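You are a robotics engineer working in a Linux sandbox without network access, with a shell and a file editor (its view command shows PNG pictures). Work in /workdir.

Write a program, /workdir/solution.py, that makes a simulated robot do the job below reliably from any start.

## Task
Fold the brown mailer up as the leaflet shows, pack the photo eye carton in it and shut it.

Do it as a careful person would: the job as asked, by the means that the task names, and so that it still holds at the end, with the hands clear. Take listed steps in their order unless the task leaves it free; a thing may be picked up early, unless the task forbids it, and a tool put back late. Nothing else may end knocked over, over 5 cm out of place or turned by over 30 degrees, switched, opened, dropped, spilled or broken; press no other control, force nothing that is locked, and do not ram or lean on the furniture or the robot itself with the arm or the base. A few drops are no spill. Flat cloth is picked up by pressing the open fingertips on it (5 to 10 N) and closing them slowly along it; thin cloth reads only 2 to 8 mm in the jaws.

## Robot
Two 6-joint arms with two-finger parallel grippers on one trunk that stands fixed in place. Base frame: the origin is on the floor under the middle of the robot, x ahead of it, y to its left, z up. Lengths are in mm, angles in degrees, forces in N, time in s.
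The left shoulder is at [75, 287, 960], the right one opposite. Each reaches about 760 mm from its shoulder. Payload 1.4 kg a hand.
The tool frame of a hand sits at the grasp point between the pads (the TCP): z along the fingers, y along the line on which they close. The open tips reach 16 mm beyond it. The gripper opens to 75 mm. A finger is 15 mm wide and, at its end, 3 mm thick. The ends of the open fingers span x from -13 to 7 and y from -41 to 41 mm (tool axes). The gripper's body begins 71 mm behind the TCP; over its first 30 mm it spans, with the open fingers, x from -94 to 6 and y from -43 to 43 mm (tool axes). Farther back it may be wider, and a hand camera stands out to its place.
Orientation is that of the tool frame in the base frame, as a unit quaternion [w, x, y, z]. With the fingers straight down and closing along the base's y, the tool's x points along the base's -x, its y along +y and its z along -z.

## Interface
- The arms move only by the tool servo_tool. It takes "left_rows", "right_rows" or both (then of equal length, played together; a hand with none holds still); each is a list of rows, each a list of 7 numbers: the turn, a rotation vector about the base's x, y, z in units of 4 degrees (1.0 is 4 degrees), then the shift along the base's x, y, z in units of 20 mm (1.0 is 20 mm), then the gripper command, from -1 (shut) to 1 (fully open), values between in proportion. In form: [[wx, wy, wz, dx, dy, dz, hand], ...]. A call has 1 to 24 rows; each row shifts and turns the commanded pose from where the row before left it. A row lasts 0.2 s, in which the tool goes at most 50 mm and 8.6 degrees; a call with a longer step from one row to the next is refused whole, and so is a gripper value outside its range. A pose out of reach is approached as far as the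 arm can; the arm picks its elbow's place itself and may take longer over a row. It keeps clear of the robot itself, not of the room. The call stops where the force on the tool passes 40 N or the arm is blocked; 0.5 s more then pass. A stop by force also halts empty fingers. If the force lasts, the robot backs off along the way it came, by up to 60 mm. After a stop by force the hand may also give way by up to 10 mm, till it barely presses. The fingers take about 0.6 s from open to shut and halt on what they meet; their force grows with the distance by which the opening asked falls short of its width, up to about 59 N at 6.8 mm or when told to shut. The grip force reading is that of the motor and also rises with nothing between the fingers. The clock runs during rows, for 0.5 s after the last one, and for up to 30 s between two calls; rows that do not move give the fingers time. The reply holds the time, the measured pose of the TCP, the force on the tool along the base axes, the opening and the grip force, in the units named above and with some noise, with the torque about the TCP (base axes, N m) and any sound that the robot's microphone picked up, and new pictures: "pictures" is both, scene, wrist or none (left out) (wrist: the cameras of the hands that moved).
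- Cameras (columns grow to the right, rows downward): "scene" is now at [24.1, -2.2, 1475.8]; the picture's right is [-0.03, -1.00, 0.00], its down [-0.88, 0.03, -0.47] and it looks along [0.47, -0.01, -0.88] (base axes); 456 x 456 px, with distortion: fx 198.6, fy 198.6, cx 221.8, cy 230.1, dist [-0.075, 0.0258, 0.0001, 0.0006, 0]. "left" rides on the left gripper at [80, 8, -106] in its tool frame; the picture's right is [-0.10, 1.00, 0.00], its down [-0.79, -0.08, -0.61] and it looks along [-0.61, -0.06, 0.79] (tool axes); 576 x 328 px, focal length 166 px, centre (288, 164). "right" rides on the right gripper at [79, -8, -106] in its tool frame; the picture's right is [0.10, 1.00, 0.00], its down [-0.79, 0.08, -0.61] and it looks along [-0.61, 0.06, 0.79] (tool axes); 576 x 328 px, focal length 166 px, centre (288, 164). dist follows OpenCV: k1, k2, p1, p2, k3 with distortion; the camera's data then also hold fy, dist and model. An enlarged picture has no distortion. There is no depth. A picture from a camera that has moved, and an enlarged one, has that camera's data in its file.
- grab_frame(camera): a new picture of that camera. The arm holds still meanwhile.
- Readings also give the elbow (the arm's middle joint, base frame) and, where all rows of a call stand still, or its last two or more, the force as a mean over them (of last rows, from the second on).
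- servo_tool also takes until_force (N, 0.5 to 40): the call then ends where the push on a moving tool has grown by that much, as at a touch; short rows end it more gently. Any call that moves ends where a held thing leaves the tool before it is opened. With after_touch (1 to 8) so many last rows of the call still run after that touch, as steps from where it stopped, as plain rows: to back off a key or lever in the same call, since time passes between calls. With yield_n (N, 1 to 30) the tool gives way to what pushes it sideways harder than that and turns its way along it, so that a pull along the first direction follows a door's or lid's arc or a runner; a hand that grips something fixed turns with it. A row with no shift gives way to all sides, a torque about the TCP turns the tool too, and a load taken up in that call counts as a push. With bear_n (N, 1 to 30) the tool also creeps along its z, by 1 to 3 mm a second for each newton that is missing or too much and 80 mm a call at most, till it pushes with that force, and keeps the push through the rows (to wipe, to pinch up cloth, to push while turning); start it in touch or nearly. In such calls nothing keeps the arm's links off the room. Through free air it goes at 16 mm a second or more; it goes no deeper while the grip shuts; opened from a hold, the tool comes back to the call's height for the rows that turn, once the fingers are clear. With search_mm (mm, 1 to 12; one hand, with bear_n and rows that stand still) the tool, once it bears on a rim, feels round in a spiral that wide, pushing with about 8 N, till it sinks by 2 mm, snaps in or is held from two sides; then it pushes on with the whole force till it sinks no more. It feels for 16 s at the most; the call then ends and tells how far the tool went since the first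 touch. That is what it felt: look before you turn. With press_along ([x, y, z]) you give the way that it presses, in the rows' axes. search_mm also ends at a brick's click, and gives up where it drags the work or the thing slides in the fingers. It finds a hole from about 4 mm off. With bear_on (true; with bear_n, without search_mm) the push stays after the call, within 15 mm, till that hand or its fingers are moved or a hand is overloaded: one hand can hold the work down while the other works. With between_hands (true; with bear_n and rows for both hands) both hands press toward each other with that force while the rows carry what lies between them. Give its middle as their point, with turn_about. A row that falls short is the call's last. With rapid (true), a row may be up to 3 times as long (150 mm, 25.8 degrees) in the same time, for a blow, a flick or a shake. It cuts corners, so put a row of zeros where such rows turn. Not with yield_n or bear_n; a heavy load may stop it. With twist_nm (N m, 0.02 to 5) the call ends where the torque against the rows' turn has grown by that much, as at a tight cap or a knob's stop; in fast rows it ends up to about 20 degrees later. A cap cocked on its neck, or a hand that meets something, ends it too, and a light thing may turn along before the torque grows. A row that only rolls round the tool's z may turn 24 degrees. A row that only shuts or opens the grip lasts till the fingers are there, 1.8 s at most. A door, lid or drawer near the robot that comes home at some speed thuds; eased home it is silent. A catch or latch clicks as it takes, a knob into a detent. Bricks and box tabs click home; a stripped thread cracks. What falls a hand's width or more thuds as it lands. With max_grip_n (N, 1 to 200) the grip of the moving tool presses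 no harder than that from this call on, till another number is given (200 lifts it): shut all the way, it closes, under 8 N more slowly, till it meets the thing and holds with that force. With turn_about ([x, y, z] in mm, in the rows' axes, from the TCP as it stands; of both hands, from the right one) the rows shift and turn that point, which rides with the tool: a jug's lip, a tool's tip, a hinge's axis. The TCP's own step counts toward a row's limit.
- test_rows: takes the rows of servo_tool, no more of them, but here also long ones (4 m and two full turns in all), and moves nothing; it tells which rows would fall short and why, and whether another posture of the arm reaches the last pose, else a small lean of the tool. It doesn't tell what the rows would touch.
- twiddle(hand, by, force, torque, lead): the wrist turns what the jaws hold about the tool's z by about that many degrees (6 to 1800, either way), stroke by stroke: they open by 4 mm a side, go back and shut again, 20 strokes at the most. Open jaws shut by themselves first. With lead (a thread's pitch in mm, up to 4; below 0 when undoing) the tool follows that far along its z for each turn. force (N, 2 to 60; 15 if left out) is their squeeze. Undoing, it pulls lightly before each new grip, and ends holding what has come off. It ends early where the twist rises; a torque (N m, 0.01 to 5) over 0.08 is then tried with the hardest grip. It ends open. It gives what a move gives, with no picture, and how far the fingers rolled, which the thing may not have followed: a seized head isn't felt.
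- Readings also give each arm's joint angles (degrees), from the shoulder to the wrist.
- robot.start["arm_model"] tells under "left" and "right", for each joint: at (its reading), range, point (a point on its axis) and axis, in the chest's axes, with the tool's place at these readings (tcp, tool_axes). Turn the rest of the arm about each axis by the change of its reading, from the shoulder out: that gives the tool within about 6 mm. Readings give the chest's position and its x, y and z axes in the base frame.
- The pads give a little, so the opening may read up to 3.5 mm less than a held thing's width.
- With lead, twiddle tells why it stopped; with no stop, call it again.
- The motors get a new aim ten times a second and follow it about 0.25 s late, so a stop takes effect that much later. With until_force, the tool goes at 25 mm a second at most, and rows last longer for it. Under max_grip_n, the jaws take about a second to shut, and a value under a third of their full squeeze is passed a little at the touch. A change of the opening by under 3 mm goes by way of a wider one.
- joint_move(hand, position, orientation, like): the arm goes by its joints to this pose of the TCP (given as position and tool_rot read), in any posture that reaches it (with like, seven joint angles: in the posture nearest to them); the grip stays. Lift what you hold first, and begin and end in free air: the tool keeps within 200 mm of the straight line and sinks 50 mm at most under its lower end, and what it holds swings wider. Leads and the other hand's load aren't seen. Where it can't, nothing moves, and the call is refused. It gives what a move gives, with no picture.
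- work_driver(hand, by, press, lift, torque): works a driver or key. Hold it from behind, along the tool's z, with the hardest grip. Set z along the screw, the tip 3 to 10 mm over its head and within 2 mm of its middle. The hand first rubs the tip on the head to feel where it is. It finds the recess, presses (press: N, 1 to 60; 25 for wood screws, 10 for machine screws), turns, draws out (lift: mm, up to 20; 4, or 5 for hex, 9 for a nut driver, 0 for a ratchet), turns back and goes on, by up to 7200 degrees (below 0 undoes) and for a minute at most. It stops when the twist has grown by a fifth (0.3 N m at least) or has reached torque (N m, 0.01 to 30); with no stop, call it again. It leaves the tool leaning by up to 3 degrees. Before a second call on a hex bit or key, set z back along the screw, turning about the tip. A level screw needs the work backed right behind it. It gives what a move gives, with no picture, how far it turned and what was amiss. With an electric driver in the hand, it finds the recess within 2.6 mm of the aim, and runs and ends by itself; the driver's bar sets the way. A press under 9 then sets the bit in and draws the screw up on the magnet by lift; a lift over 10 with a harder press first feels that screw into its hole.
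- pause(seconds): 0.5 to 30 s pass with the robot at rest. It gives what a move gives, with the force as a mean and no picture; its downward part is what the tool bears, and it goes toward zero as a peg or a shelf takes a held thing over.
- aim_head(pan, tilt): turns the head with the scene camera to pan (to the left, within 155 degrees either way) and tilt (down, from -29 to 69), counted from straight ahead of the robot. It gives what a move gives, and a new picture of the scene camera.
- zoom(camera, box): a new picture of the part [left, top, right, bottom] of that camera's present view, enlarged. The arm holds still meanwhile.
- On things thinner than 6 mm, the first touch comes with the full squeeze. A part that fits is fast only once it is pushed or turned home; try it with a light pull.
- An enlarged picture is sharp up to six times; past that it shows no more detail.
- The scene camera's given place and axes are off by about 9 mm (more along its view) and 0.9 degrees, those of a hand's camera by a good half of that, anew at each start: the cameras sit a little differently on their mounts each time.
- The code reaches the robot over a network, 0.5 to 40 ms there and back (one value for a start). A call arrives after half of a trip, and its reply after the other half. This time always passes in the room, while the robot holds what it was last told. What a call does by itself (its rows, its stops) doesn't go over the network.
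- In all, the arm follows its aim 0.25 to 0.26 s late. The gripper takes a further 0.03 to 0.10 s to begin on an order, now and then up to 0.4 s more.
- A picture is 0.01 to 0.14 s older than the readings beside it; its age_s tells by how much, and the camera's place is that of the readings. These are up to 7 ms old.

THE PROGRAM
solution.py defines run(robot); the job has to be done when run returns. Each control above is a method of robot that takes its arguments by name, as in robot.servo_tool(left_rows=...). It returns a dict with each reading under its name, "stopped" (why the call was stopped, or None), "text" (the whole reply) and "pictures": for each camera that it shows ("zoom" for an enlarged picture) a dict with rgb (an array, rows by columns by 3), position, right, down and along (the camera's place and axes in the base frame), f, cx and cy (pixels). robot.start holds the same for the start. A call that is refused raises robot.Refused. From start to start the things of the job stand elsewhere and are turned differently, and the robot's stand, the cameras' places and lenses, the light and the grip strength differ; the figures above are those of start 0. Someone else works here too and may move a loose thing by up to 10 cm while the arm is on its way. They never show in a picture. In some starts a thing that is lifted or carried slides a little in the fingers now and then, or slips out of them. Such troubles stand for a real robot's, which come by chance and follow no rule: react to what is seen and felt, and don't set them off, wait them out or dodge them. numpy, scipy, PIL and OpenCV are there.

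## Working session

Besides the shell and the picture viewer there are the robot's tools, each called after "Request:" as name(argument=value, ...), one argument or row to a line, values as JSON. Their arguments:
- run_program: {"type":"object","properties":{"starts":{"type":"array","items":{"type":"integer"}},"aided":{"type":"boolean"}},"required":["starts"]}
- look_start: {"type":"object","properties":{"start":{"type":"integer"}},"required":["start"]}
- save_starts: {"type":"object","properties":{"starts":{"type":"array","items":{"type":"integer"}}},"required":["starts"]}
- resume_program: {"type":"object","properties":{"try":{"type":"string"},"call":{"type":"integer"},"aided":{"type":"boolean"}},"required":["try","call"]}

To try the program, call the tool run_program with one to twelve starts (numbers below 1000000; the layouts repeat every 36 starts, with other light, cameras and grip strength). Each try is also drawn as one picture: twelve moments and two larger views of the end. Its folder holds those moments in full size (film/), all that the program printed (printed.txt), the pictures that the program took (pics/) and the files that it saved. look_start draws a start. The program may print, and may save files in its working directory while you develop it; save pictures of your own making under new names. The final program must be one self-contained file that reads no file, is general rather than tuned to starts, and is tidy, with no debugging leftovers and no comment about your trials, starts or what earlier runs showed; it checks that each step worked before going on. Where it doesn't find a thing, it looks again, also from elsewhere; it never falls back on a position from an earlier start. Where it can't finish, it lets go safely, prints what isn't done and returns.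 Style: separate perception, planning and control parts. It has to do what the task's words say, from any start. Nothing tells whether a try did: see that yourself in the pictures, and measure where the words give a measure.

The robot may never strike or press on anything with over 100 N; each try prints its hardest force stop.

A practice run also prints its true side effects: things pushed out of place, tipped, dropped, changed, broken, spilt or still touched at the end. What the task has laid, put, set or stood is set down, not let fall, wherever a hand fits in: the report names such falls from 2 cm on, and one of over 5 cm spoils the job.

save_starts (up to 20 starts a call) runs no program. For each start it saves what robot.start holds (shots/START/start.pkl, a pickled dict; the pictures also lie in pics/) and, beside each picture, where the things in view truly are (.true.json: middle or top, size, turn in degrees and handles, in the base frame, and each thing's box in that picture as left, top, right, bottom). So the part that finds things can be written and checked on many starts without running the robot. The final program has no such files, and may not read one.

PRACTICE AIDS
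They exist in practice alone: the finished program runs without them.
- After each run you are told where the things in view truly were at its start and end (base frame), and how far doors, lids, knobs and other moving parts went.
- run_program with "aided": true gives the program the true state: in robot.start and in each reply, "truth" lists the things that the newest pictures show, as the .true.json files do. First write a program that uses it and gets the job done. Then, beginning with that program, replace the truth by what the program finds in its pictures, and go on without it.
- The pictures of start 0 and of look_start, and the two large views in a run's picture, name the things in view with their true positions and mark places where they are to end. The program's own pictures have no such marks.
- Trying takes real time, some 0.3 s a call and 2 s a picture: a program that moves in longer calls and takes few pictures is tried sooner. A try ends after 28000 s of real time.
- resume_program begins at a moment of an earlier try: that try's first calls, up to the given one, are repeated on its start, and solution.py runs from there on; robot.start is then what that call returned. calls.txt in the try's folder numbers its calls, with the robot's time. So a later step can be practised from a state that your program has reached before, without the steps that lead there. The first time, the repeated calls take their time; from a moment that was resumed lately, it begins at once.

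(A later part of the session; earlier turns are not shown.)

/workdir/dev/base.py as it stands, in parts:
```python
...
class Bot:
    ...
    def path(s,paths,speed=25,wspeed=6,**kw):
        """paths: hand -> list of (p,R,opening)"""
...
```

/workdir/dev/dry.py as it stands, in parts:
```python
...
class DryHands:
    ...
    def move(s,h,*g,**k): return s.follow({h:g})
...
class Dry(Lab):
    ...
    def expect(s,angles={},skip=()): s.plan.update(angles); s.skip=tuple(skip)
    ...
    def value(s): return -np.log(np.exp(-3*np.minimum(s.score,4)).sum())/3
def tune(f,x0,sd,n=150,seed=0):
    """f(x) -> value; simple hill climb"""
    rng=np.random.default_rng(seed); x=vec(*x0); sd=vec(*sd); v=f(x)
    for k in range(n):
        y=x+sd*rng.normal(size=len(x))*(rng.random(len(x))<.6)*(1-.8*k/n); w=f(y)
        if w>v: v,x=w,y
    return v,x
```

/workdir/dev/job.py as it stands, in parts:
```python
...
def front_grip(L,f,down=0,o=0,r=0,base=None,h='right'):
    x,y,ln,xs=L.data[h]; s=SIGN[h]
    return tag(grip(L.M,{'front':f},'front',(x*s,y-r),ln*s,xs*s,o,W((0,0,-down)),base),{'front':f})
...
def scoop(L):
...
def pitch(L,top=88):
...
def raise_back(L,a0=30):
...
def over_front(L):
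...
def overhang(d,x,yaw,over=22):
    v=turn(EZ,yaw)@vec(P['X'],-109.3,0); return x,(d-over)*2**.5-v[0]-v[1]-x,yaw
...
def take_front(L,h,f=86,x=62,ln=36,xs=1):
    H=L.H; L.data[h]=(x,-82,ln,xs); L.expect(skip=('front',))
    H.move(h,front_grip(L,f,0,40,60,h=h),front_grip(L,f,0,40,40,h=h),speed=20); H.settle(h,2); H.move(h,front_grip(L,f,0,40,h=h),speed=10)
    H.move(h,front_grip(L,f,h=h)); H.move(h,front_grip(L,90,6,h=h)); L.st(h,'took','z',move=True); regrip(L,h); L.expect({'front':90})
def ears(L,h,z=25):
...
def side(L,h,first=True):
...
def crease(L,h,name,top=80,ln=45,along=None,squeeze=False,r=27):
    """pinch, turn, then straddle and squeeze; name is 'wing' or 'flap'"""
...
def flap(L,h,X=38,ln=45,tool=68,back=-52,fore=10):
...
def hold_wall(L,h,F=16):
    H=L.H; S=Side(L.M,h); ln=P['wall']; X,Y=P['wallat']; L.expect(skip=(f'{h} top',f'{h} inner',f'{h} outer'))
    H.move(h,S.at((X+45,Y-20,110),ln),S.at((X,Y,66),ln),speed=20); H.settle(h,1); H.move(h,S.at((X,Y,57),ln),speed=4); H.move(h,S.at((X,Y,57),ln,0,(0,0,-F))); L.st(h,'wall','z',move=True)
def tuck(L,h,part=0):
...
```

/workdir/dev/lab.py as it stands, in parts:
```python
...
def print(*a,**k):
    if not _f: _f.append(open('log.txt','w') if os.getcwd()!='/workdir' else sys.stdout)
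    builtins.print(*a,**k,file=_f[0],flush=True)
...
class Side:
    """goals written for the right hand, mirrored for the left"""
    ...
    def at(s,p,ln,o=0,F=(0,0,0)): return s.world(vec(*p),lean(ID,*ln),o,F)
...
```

View /workdir/v/a.png

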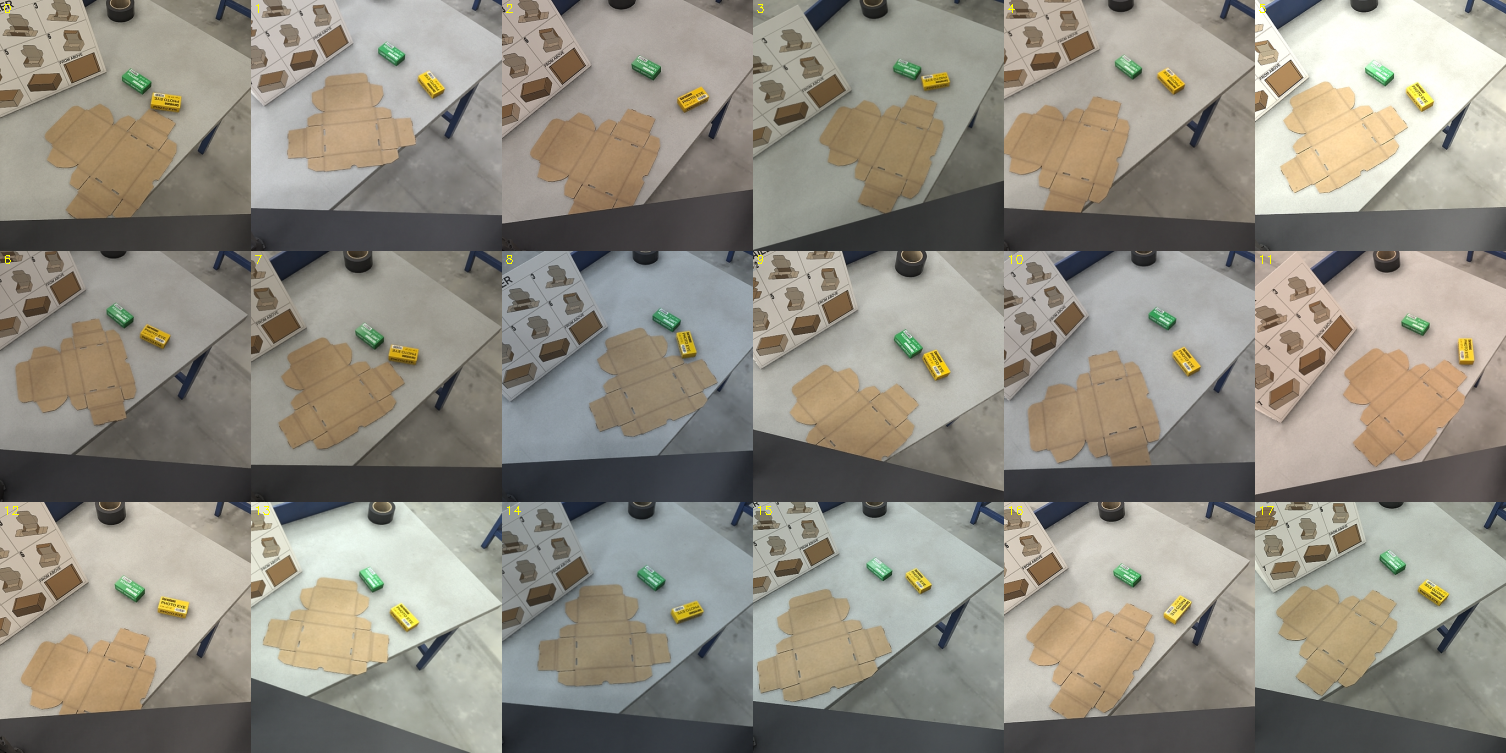

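```bash
cd /workdir; cat > dev/scan.py <<'E'
import sys,time; sys.path.insert(0,'/workdir/dev')
from dry import *
from job import *
W2={'back':88,'front':90,**{f'{h} {n}':-38 for h in HANDS for n in ('front ear','back ear')}}
LEFT={**W2,**{f'left {n}':90 for n in ('outer','top','inner','front ear','back ear')}}
BOX={**LEFT,**{f'right {n}':90 for n in ('outer','top','inner','front ear','back ear')},'flap':0}
def p1(L): scoop(L)
def p2(L): L.data['right']=(62,-82,15,-1); L.H.move('right',front_grip(L,55)); L.H.move('left',Side(L.M,'left').at((30,-30,10),(22,8,0))); pitch(L); raise_back(L); over_front(L)
def p3(L): take_front(L,'right'); ears(L,'left'); side(L,'left')
def p4(L): take_front(L,'left',90,48); ears(L,'right'); side(L,'right',False)
def p5(L): hold_wall(L,'right'); crease(L,'left','wing',95,squeeze=True)
def p6(L): hold_wall(L,'left'); crease(L,'right','wing',95,squeeze=True); flap(L,'right',X=12,ln=38); L.expect({'flap':55}); tuck(L,'right')
PH={1:(p1,{},(339,21,-60)),2:(p2,{},(362,35,-53)),3:(p3,W2,(395,5,-67)),4:(p4,LEFT,(390,100,-92)),5:(p5,BOX,(395,30,-90)),6:(p6,BOX,(395,30,-90))}
def fix(k,p,d):
    x,y,yaw=p
    if k==1: return overhang(d,x,np.clip(yaw,-72,-35))
    lo=57*abs(cos(yaw+45))+93*abs(sin(yaw+45))+(8 if k==2 else 15); hi=128 if k==2 else 270
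    e=(x+y)/2**.5-d; c=(np.clip(e,lo,hi)-e)/2**.5; return x+c,y+c,yaw
def f(k,p,d,quiet=True):
    L=Dry(*fix(k,p,d),d,PH[k][1],step=70,full=False,quiet=quiet); PH[k][0](L); return L.value()
if __name__=='__main__':
    for k in map(int,sys.argv[1]):
        for d in (55,100,153,205,260):
            p0=vec(*PH[k][2])+vec(0,(d-153)*1.41*(k<3),0); v,p=tune(lambda p:f(k,p,d),fix(k,p0,d),(18,22,7),70); p=fix(k,p,d)
            print(f'P{k} d{d} v{v:.2f}',np.round(p),f'e{(p[0]+p[1])/2**.5-d:.0f}',flush=True)
            if v<.9: f(k,p,d,False)
E
(python3 dev/scan.py 246 > /tmp/s1.txt 2>&1 &); (python3 dev/scan.py 135 > /tmp/s2.txt 2>&1 &); sleep 240; cat /tmp/s1.txt /tmp/s2.txt | cut -c1-110
```

```text
Traceback (most recent call last):
  File "/workdir/dev/scan.py", line 25, in <module>
    print(f'P{k} d{d} v{v:.2f}',np.round(p),f'e{(p[0]+p[1])/2**.5-d:.0f}',flush=True)
    ~~~~~^^^^^^^^^^^^^^^^^^^^^^^^^^^^^^^^^^^^^^^^^^^^^^^^^^^^^^^^^^^^^^^^^^^^^^^^^^^^
  File "/workdir/dev/lab.py", line 8, in print
    builtins.print(*a,**k,file=_f[0],flush=True)
    ~~~~~~~~~~~~~~^^^^^^^^^^^^^^^^^^^^^^^^^^^^^^
TypeError: print() got multiple values for keyword argument 'flush'
Traceback (most recent call last):
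  File "/workdir/dev/scan.py", line 25, in <module>
    print(f'P{k} d{d} v{v:.2f}',np.round(p),f'e{(p[0]+p[1])/2**.5-d:.0f}',flush=True)
    ~~~~~^^^^^^^^^^^^^^^^^^^^^^^^^^^^^^^^^^^^^^^^^^^^^^^^^^^^^^^^^^^^^^^^^^^^^^^^^^^^
  File "/workdir/dev/lab.py", line 8, in print
    builtins.print(*a,**k,file=_f[0],flush=True)
    ~~~~~~~~~~~~~~^^^^^^^^^^^^^^^^^^^^^^^^^^^^^^
TypeError: print() got multiple values for keyword argument 'flush'
```

```bash
cd /workdir; ls; ls src dev tools data | head -100; wc -l src/*.py dev/*.py
```

```text
build.py
data
dev
last.sh
pics
runs
sh2.sh
shots
show.sh
solution.py
src
start0
tools
v
data:
look0.pkl
look1.pkl
look10.pkl
look11.pkl
look12.pkl
look13.pkl
look14.pkl
look15.pkl
look16.pkl
look17.pkl
look2.pkl
look3.pkl
look4.pkl
look5.pkl
look6.pkl
look7.pkl
look8.pkl
look9.pkl

dev:
__pycache__
base.py
card.py
ctl.py
dry.py
job.py
job_092.py
lab.py
opt.py
scan.py
sol.py
vis.py

src:
a_geom.py
b_card.py
c_arm.py
d_see.py
e_plan.py
f_ctl.py

tools:
armfit.py
geo.py
mont.py
plot.py
top.py
    92 src/a_geom.py
   108 src/b_card.py
   142 src/c_arm.py
   117 src/d_see.py
    52 src/e_plan.py
   159 src/f_ctl.py
   131 dev/base.py
    48 dev/card.py
    64 dev/ctl.py
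    72 dev/dry.py
   234 dev/job.py
   234 dev/job_092.py
   248 dev/lab.py
    40 dev/opt.py
    26 dev/scan.py
   670 dev/sol.py
    50 dev/vis.py
  2487 total
REVISED LAW: unbroken crease stiff (~15Nmm/deg/180mm, breaks at ~12deg/180Nmm), broken crease SOFT k~1.44 (0.008/mm), friction ~3deg, rest~.6*(max-24)+3.5 ; lid crease stays straight when pushing lid. 134->63, 91->32 (gravity). Pitch trick works (run 050), push over works (051) but floor tips unless tip slides toward hinge.
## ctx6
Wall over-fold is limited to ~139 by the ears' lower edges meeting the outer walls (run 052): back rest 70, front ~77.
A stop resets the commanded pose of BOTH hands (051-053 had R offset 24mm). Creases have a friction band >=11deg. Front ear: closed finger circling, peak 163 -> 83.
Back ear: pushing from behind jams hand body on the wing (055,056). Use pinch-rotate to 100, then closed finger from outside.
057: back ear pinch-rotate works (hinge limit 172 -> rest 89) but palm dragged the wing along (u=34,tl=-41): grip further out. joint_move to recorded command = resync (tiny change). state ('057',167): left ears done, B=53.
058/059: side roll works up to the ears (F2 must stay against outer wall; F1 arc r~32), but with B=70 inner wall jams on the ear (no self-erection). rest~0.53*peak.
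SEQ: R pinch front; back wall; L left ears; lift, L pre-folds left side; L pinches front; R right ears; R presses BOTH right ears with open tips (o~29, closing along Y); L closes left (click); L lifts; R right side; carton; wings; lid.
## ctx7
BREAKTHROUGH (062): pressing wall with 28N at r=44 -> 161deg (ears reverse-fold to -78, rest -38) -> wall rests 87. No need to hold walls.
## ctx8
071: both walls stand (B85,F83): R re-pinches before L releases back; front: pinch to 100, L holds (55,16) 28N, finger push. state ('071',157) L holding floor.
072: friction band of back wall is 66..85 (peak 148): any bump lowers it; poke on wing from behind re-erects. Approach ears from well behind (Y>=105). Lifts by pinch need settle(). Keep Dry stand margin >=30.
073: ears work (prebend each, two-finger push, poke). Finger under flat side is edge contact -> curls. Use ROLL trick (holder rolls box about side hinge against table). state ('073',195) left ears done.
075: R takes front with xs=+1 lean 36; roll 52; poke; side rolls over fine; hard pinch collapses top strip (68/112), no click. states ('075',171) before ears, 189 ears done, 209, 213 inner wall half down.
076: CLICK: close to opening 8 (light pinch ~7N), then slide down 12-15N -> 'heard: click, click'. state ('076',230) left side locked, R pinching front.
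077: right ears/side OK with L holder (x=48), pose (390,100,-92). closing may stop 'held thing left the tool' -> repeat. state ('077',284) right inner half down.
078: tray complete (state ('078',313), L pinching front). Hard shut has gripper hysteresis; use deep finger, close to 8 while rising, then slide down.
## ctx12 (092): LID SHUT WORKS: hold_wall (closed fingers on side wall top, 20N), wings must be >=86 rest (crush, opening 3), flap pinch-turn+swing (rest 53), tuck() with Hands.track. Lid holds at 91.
```

```bash
cd /workdir; cat src/a_geom.py src/b_card.py src/c_arm.py
```

```text
"""Fold the brown mailer, pack the photo eye carton in it and shut the lid.

Lengths are in mm, angles in degrees, forces in N. The parts, in order: geometry, models of the
card and of the arms, perception, planning, control, and the job itself.
"""
import re
from collections import namedtuple

import cv2
import numpy as np
from scipy import ndimage
from scipy.optimize import least_squares
from scipy.spatial.transform import Rotation

# ---------------------------------------------------------------------------------- geometry

EX, EY, EZ = np.eye(3)
HANDS = ('left', 'right')
OTHER = {'left': 'right', 'right': 'left'}
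SIGN = {'left': -1, 'right': 1}
TABLE = 730.0


class Failure(Exception):
    """A step could not be finished."""


def vec(*values):
    return np.array(values, float)


def sin(angle):
    return np.sin(np.radians(angle))


def cos(angle):
    return np.cos(np.radians(angle))


def bearing(v):
    return np.degrees(np.arctan2(v[1], v[0]))


def wrap(angle, period=360):
    return (angle + period / 2) % period - period / 2


def unit(v):
    v = np.asarray(v, float)
    return v / (np.linalg.norm(v, axis=-1, keepdims=True) + 1e-12)


def turn(axis, angle):
    """Rotation matrix about a unit axis."""
    x, y, z = axis
    k = np.array([[0, -z, y], [z, 0, -x], [-y, x, 0]])
    return np.eye(3) + sin(angle) * k + (1 - cos(angle)) * k @ k


def from_rotvec(v):
    return turn(unit(v), np.linalg.norm(v))


def to_rotvec(rot):
    return Rotation.from_matrix(rot).as_rotvec(degrees=True)


def blend(rot0, rot1, share):
    return from_rotvec(to_rotvec(rot1 @ rot0.T) * share) @ rot0


def axes(z, x):
    """Orientation with the given z, and with its x as near to the given one as can be."""
    z = unit(z)
    x = unit(np.asarray(x, float) - z * (z @ x))
    return np.column_stack([x, np.cross(z, x), z])


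class Place:
    """A frame lying on the table top."""

    def __init__(self, x, y, yaw):
        self.origin, self.yaw, self.rot = vec(x, y, TABLE), yaw, turn(EZ, yaw)

    def world(self, points):
        return self.origin + np.asarray(points, float) @ self.rot.T

    def local(self, points):
        return (np.asarray(points, float) - self.origin) @ self.rot

    def values(self):
        return vec(*self.origin[:2], self.yaw)


# ---------------------------------------------------------------------------- model: the card
# The mailer's frame lies under the middle of its floor: x to its right, y toward its lid.

HALF = 1.5
Panel = namedtuple('Panel', 'parent hinge outward outline')


def mirrored(outline):
    return [(-x, y) for x, y in outline[::-1]]


def flipped(outline):
    return [(x, -y) for x, y in outline[::-1]]


def cut_pattern():
    """The panels of the flat blank, each with the crease that joins it to its parent."""
    def whole(half):
        return half + mirrored(half)

    def band(half):
        return half + flipped(half)

    panels = {
        'floor': Panel(None, (0, 0), (0, 1), whole([(93, -56.5), (93, 56.5)])),
        'front': Panel('floor', (0, -56.5), (0, -1), whole(
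            [(0.01, -98.3), (5.5, -99.8), (9.5, -103.8), (11, -109.3), (90, -109.3), (90, -56.5)])),
        'back': Panel('floor', (0, 56.5), (0, 1), whole([(90, 56.5), (90, 109.4)])),
        'lid': Panel('back', (0, 109.4), (0, 1), whole([(82.4, 109.4), (82.4, 218.7)])),
        'flap': Panel('lid', (0, 218.7), (0, 1), whole(
            [(77.2, 218.7), (77.2, 243), (74.5, 254), (66.5, 262.2), (56, 265)]))}
    ear = [(90, 59.5), (138.3, 59.5), (142.3, 63.5), (142.3, 91.3), (117, 105.3), (90, 107.3)]
    wing = [(82.4, 112.3), (89, 113.3), (96, 117.3), (104, 124), (112, 133.5), (119, 144.5),
            (125.8, 158), (125.8, 196.3), (82.4, 211.8)]
    outer = band([(93, -56.5), (99, -57.8), (146, -57.8)])
    top = band([(146, -53.6), (153, -53.4)])
    inner = band([(153, -53.4), (204, -50.6), (204, -39.5), (206.7, -38), (206.7, -21), (204, -19.5)])
    for side in HANDS:
        for name, parent, x, outline in (
                ('front ear', 'front', 90, flipped(ear)), ('back ear', 'back', 90, ear),
                ('wing', 'lid', 82.4, wing), ('outer', 'floor', 93, outer),
                ('top', side + ' outer', 146, top), ('inner', side + ' top', 153, inner)):
            panels[f'{side} {name}'] = Panel(parent, (x * SIGN[side], 0), (SIGN[side], 0),
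                                             outline if side == 'right' else mirrored(outline))
    return panels


PANELS = cut_pattern()
NAMES = list(PANELS)
SLOTS = [[(s * x, t * y) for x, y in ((84.5, 17.8), (89, 17.8), (89, 41.3), (84.5, 41.3))]
         for s in (1, -1) for t in (1, -1)]


def panel_poses(angles):
    """For each panel (rot, shift), which take its flat mid-plane points to the mailer's frame."""
    poses = {'floor': (np.eye(3), vec(0, 0, HALF))}
    for name in NAMES[1:]:
        panel = PANELS[name]
        rot, shift = poses[panel.parent]
        fold = turn((panel.outward[1], -panel.outward[0], 0), angles.get(name, 0.0))
        hinge = vec(*panel.hinge, 0)
        poses[name] = rot @ fold, shift + rot @ (hinge - fold @ hinge)
    return poses


def crease_length(name):
    panel = PANELS[name]
    ends = [p for p in np.array(panel.outline) if abs((p - panel.hinge) @ panel.outward) < 0.1]
    return np.ptp(np.array(ends) @ vec(panel.outward[1], panel.outward[0]))


def rest_angle(peak):
    """The angle to which a crease springs back once it has been folded this far."""
    return 0.6 * max(peak - 18, 0)


def crease_moment(name, angle, peak=0):
    """The moment in N mm that holds a crease at this angle."""
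    return 0.009 * crease_length(name) * (angle - rest_angle(max(peak, angle)))


def rim_samples(step=4.0):
    """Rows of (panel, x, y, outward x, outward y, joined panel or -1) along all outlines."""
    outlines = [np.array(PANELS[name].outline, np.float32) for name in NAMES]
    loops = [(i, loop, 1) for i, loop in enumerate(outlines)]
    loops += [(0, np.array(slot, np.float32), -1) for slot in SLOTS]
    rows = []
    for index, loop, sense in loops:
        sense *= np.sign(cv2.contourArea(loop, True))
        for a, b in zip(loop, np.roll(loop, -1, 0)):
            length = np.linalg.norm(b - a)
            if length < 5:
                continue
            along = (b - a) / length
            outward = sense * vec(along[1], -along[0])
            count = max(1, int((length - 2) / step))
            for share in (np.arange(count) + 0.5) / count:
                point = a + along * (1 + share * (length - 2))
                probe = tuple(map(float, point + 0.5 * outward))
                joined = [i for i, other in enumerate(outlines)
                          if i != index and cv2.pointPolygonTest(other, probe, False) > 0]
                rows.append((index, *point, *outward, joined[0] if joined else -1))
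    return np.array(rows)


RIM = rim_samples()


# ---------------------------------------------------------------------------- model: the arms
# An arm's pose is that of its tip: the point midway between the ends of its fingers.

TIP = vec(0, 0, 16)
NO_FORCE = np.zeros(6)
Sighting = namedtuple('Sighting', 'joints lead mount position rot weight')


class Arm:
    """Kinematics of one arm, and the errors between what its motors read and where it truly is."""
    LOW = vec(-148, -88, 2, -88, 2, -118)
    HIGH = vec(173, 118, 175, 88, 178, 118)
    LINKS = np.array([[20, 0, 0], [0, 0, 264], [-60, 0, 245], [0, 0, 74], [0, 0, 0], [44, 0, 182.3]])
    CENTRES = np.array([[0, 0, 0], [0, 0, 132], [-54, 0, 122], [0, 0, 55], [0, 0, 35], [0, 0, 90]])
    MASSES = vec(0.15, 1.47, 0.98, 0.47, 0.4, 0.8)
    STIFFNESS = vec(80, 80, 80, 10, 10, 10)            # N m per radian
    FRICTION = vec(0.37, 0.47, 0.4, 0.62, 0.65, 0.62)  # lead of the command that starts an unloaded joint
    BINDING = vec(0.086, 0.086, 0.086, 0.38, 0.38, 0.38)  # and its growth for each N m of load
    SAG = vec(0, 0.039, 0.084, 0.254, 0.579, 0)        # degrees per N m of weight
    PLAY = vec(0.175, 0.071, 0.031, 0.05, 0.104, 0.062)
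    # Balls that cover the arm: link, middle in the link's frame, radius.
    BALLS = np.array([
        (1, 0, 0, 130, 45), (1, 0, 0, 200, 45), (2, 0, 0, 0, 60), (2, -55, 0, 40, 52), (2, -60, 0, 100, 42),
        (2, -60, 0, 150, 40), (2, -60, 0, 200, 38), (2, -60, 0, 245, 38), (3, -42, 0, 28, 34), (3, -45, 0, 74, 33),
        (3, -72, 0, 74, 37), (4, 0, 0, -12, 35), (4, 0, 0, 25, 32), (4, 0, 0, 55, 33),
        *[(5, x, y, 95, 26) for x in (-30, 0, 30) for y in (-27, 27)], (5, 12, 0, 130, 32), (5, 36, 0, 160, 16),
        (5, 55, 0, 45, 12), (5, 90, 0, 50, 12), (5, 126, 0, 55, 24)])
    # Unknown at the start: joint offsets, camera shift and turn, shoulder shift and turn.
    USUAL = vec(*[0] * 16, -0.75, 0)
    SPREAD = vec(0.5, 0.5, 0.5, 2.5, 2, 1.5, 4, 4, 4, 0.5, 0.5, 0.5, 16, 14, 8, 0.3, 0.4, 1)

    def __init__(self, hand, shoulder):
        self.sign, self.shoulder = SIGN[hand], np.asarray(shoulder, float)
        self.errors, self.sightings = self.USUAL.copy(), []

    def links(self, q):
        """Each joint's point and axis and each link's orientation, then the tip."""
        s, point, rot = self.sign, self.shoulder, np.eye(3)
        points, spins, rots = [], [], []
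        for axis, angle, link in zip((s * EZ, EY, EY, EY, s * EX, s * EZ), q - vec(0, 0, 0, 0, 90, 0),
                                     self.LINKS):
            points.append(point)
            spins.append(rot @ axis)
            rot = rot @ turn(axis, angle)
            rots.append(rot)
            point = point + rot @ link
        return np.array(points), np.array(spins), np.array(rots), point

    def forward(self, q):
        _, _, rots, tip = self.links(q)
        return tip, rots[-1]

    def spheres(self, q):
        points, _, rots, _ = self.links(q)
        link = self.BALLS[:, 0]
        return points[link] + np.einsum('kij,kj->ki', rots[link], self.BALLS[:, 1:4]), self.BALLS[:, 4]

    def inverse(self, tip, rot):
        """Joint angles for a pose, and how far they are from the nearest limit."""
        wrist = tip - rot @ self.LINKS[5] - self.shoulder
        heading = bearing(wrist)
        r = turn(EZ, -heading) @ rot
        pitch = (bearing((r[2, 2], r[0, 2])) + 60) % 360 - 60
        out, up = np.hypot(*wrist[:2]) - 20 - 74 * sin(pitch), wrist[2] - 74 * cos(pitch)
        upper, lower, span = 264, np.hypot(60, 245), np.hypot(out, up)
        bend = np.degrees(np.arccos(np.clip((span**2 - upper**2 - lower**2) / (2 * upper * lower), -1, 1)))
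        shoulder = bearing((up, out)) - bearing((upper + lower * cos(bend), lower * sin(bend)))
        elbow = bend + bearing((245, 60))
        q = vec(self.sign * heading, shoulder, elbow, pitch - shoulder - elbow,
                90 - self.sign * np.degrees(np.arcsin(np.clip(r[1, 2], -1, 1))),
                self.sign * bearing((r[1, 1], r[1, 0])))
        return q, min((q - self.LOW).min(), (self.HIGH - q).min(), 0.7 * (upper + lower - span))

    def weight(self, q):
        """The torque of the arm's weight about each joint."""
        points, spins, rots, _ = self.links(q)
        centres = points + np.einsum('kij,kj->ki', rots, self.CENTRES)
        mass = np.cumsum(self.MASSES[::-1])[::-1, None]
        moment = np.cumsum((self.MASSES[:, None] * centres)[::-1], 0)[::-1] - mass * points
        return (np.cross(moment, -0.00981 * EZ) * spins).sum(1)

    def sag(self, q):
        return self.SAG * self.weight(q)

    def levers(self, q):
        """The tip's shift for a radian of each joint."""
        points, spins, _, tip = self.links(q)
        return np.cross(spins, tip - points)

    def torques(self, q, load):
        """The joint torques in N m at which the tip gives out this force and this moment in N mm."""
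        points, spins, _, tip = self.links(q)
        return (np.cross(spins, tip - points) @ load[:3] + spins @ load[3:]) / 1000

    def give(self, q, load):
        """The lead of the command over the joints that makes the tip give out this load."""
        return np.degrees(self.torques(q, load) / self.STIFFNESS)

    def friction(self, q, load=NO_FORCE):
        return self.FRICTION + self.BINDING * np.abs(self.weight(q) - self.torques(q, load))

    def bearable(self, goal, force):
        """The force, scaled down till the lead that it takes does not count as a blocked arm."""
        q, _ = self.readings(goal.tip, goal.rot)
        (tip0, rot0), (tip1, rot1) = self.forward(q), self.forward(q + self.give(q, force))
        return force * min(1, 88 / np.linalg.norm(tip1 - tip0), 13 / np.linalg.norm(to_rotvec(rot1 @ rot0.T)))

    def true_pose(self, q, lead, errors=None):
        """Where the tip truly is at these readings; lead is the command less the reading."""
        errors = self.errors if errors is None else errors
        tip, rot = self.forward(q + errors[:6] + self.sag(q) - self.PLAY * np.clip(lead / self.friction(q), -1, 1))
        lean = from_rotvec(errors[15:])
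        return self.shoulder + errors[12:15] + lean @ (tip - self.shoulder), lean @ rot

    def readings(self, tip, rot):
        """The readings at which the tip truly has this pose, and their margin to the limits."""
        lean = from_rotvec(self.errors[15:])
        q, margin = self.inverse(self.shoulder + (tip - self.shoulder - self.errors[12:15]) @ lean, lean.T @ rot)
        q = q - self.errors[:6] - self.sag(q)
        return q, min((q - self.LOW).min(), (self.HIGH - q).min(), margin + 3)

    def camera_pose(self, q, lead, mount, errors=None):
        errors = self.errors if errors is None else errors
        tip, rot = self.true_pose(q, lead, errors)
        return tip + rot @ (mount[0] + errors[6:9]), rot @ from_rotvec(errors[9:12]) @ mount[1]

    def learn(self, sighting):
        """Refit the errors to all measured poses of the hand's camera."""
        self.sightings.append(sighting)

        def misfit(errors):
            rows = [(errors - self.USUAL) / self.SPREAD]
            for seen in self.sightings:
                position, rot = self.camera_pose(seen.joints, seen.lead, seen.mount, errors)
                rows.append(seen.weight @ np.r_[position - seen.position, to_rotvec(rot @ seen.rot.T)])
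            return np.concatenate(rows)

        fit = least_squares(misfit, self.errors, x_scale=self.SPREAD, max_nfev=4)
        self.errors = fit.x
        return np.sqrt(np.mean(fit.fun[-6:] ** 2))
```

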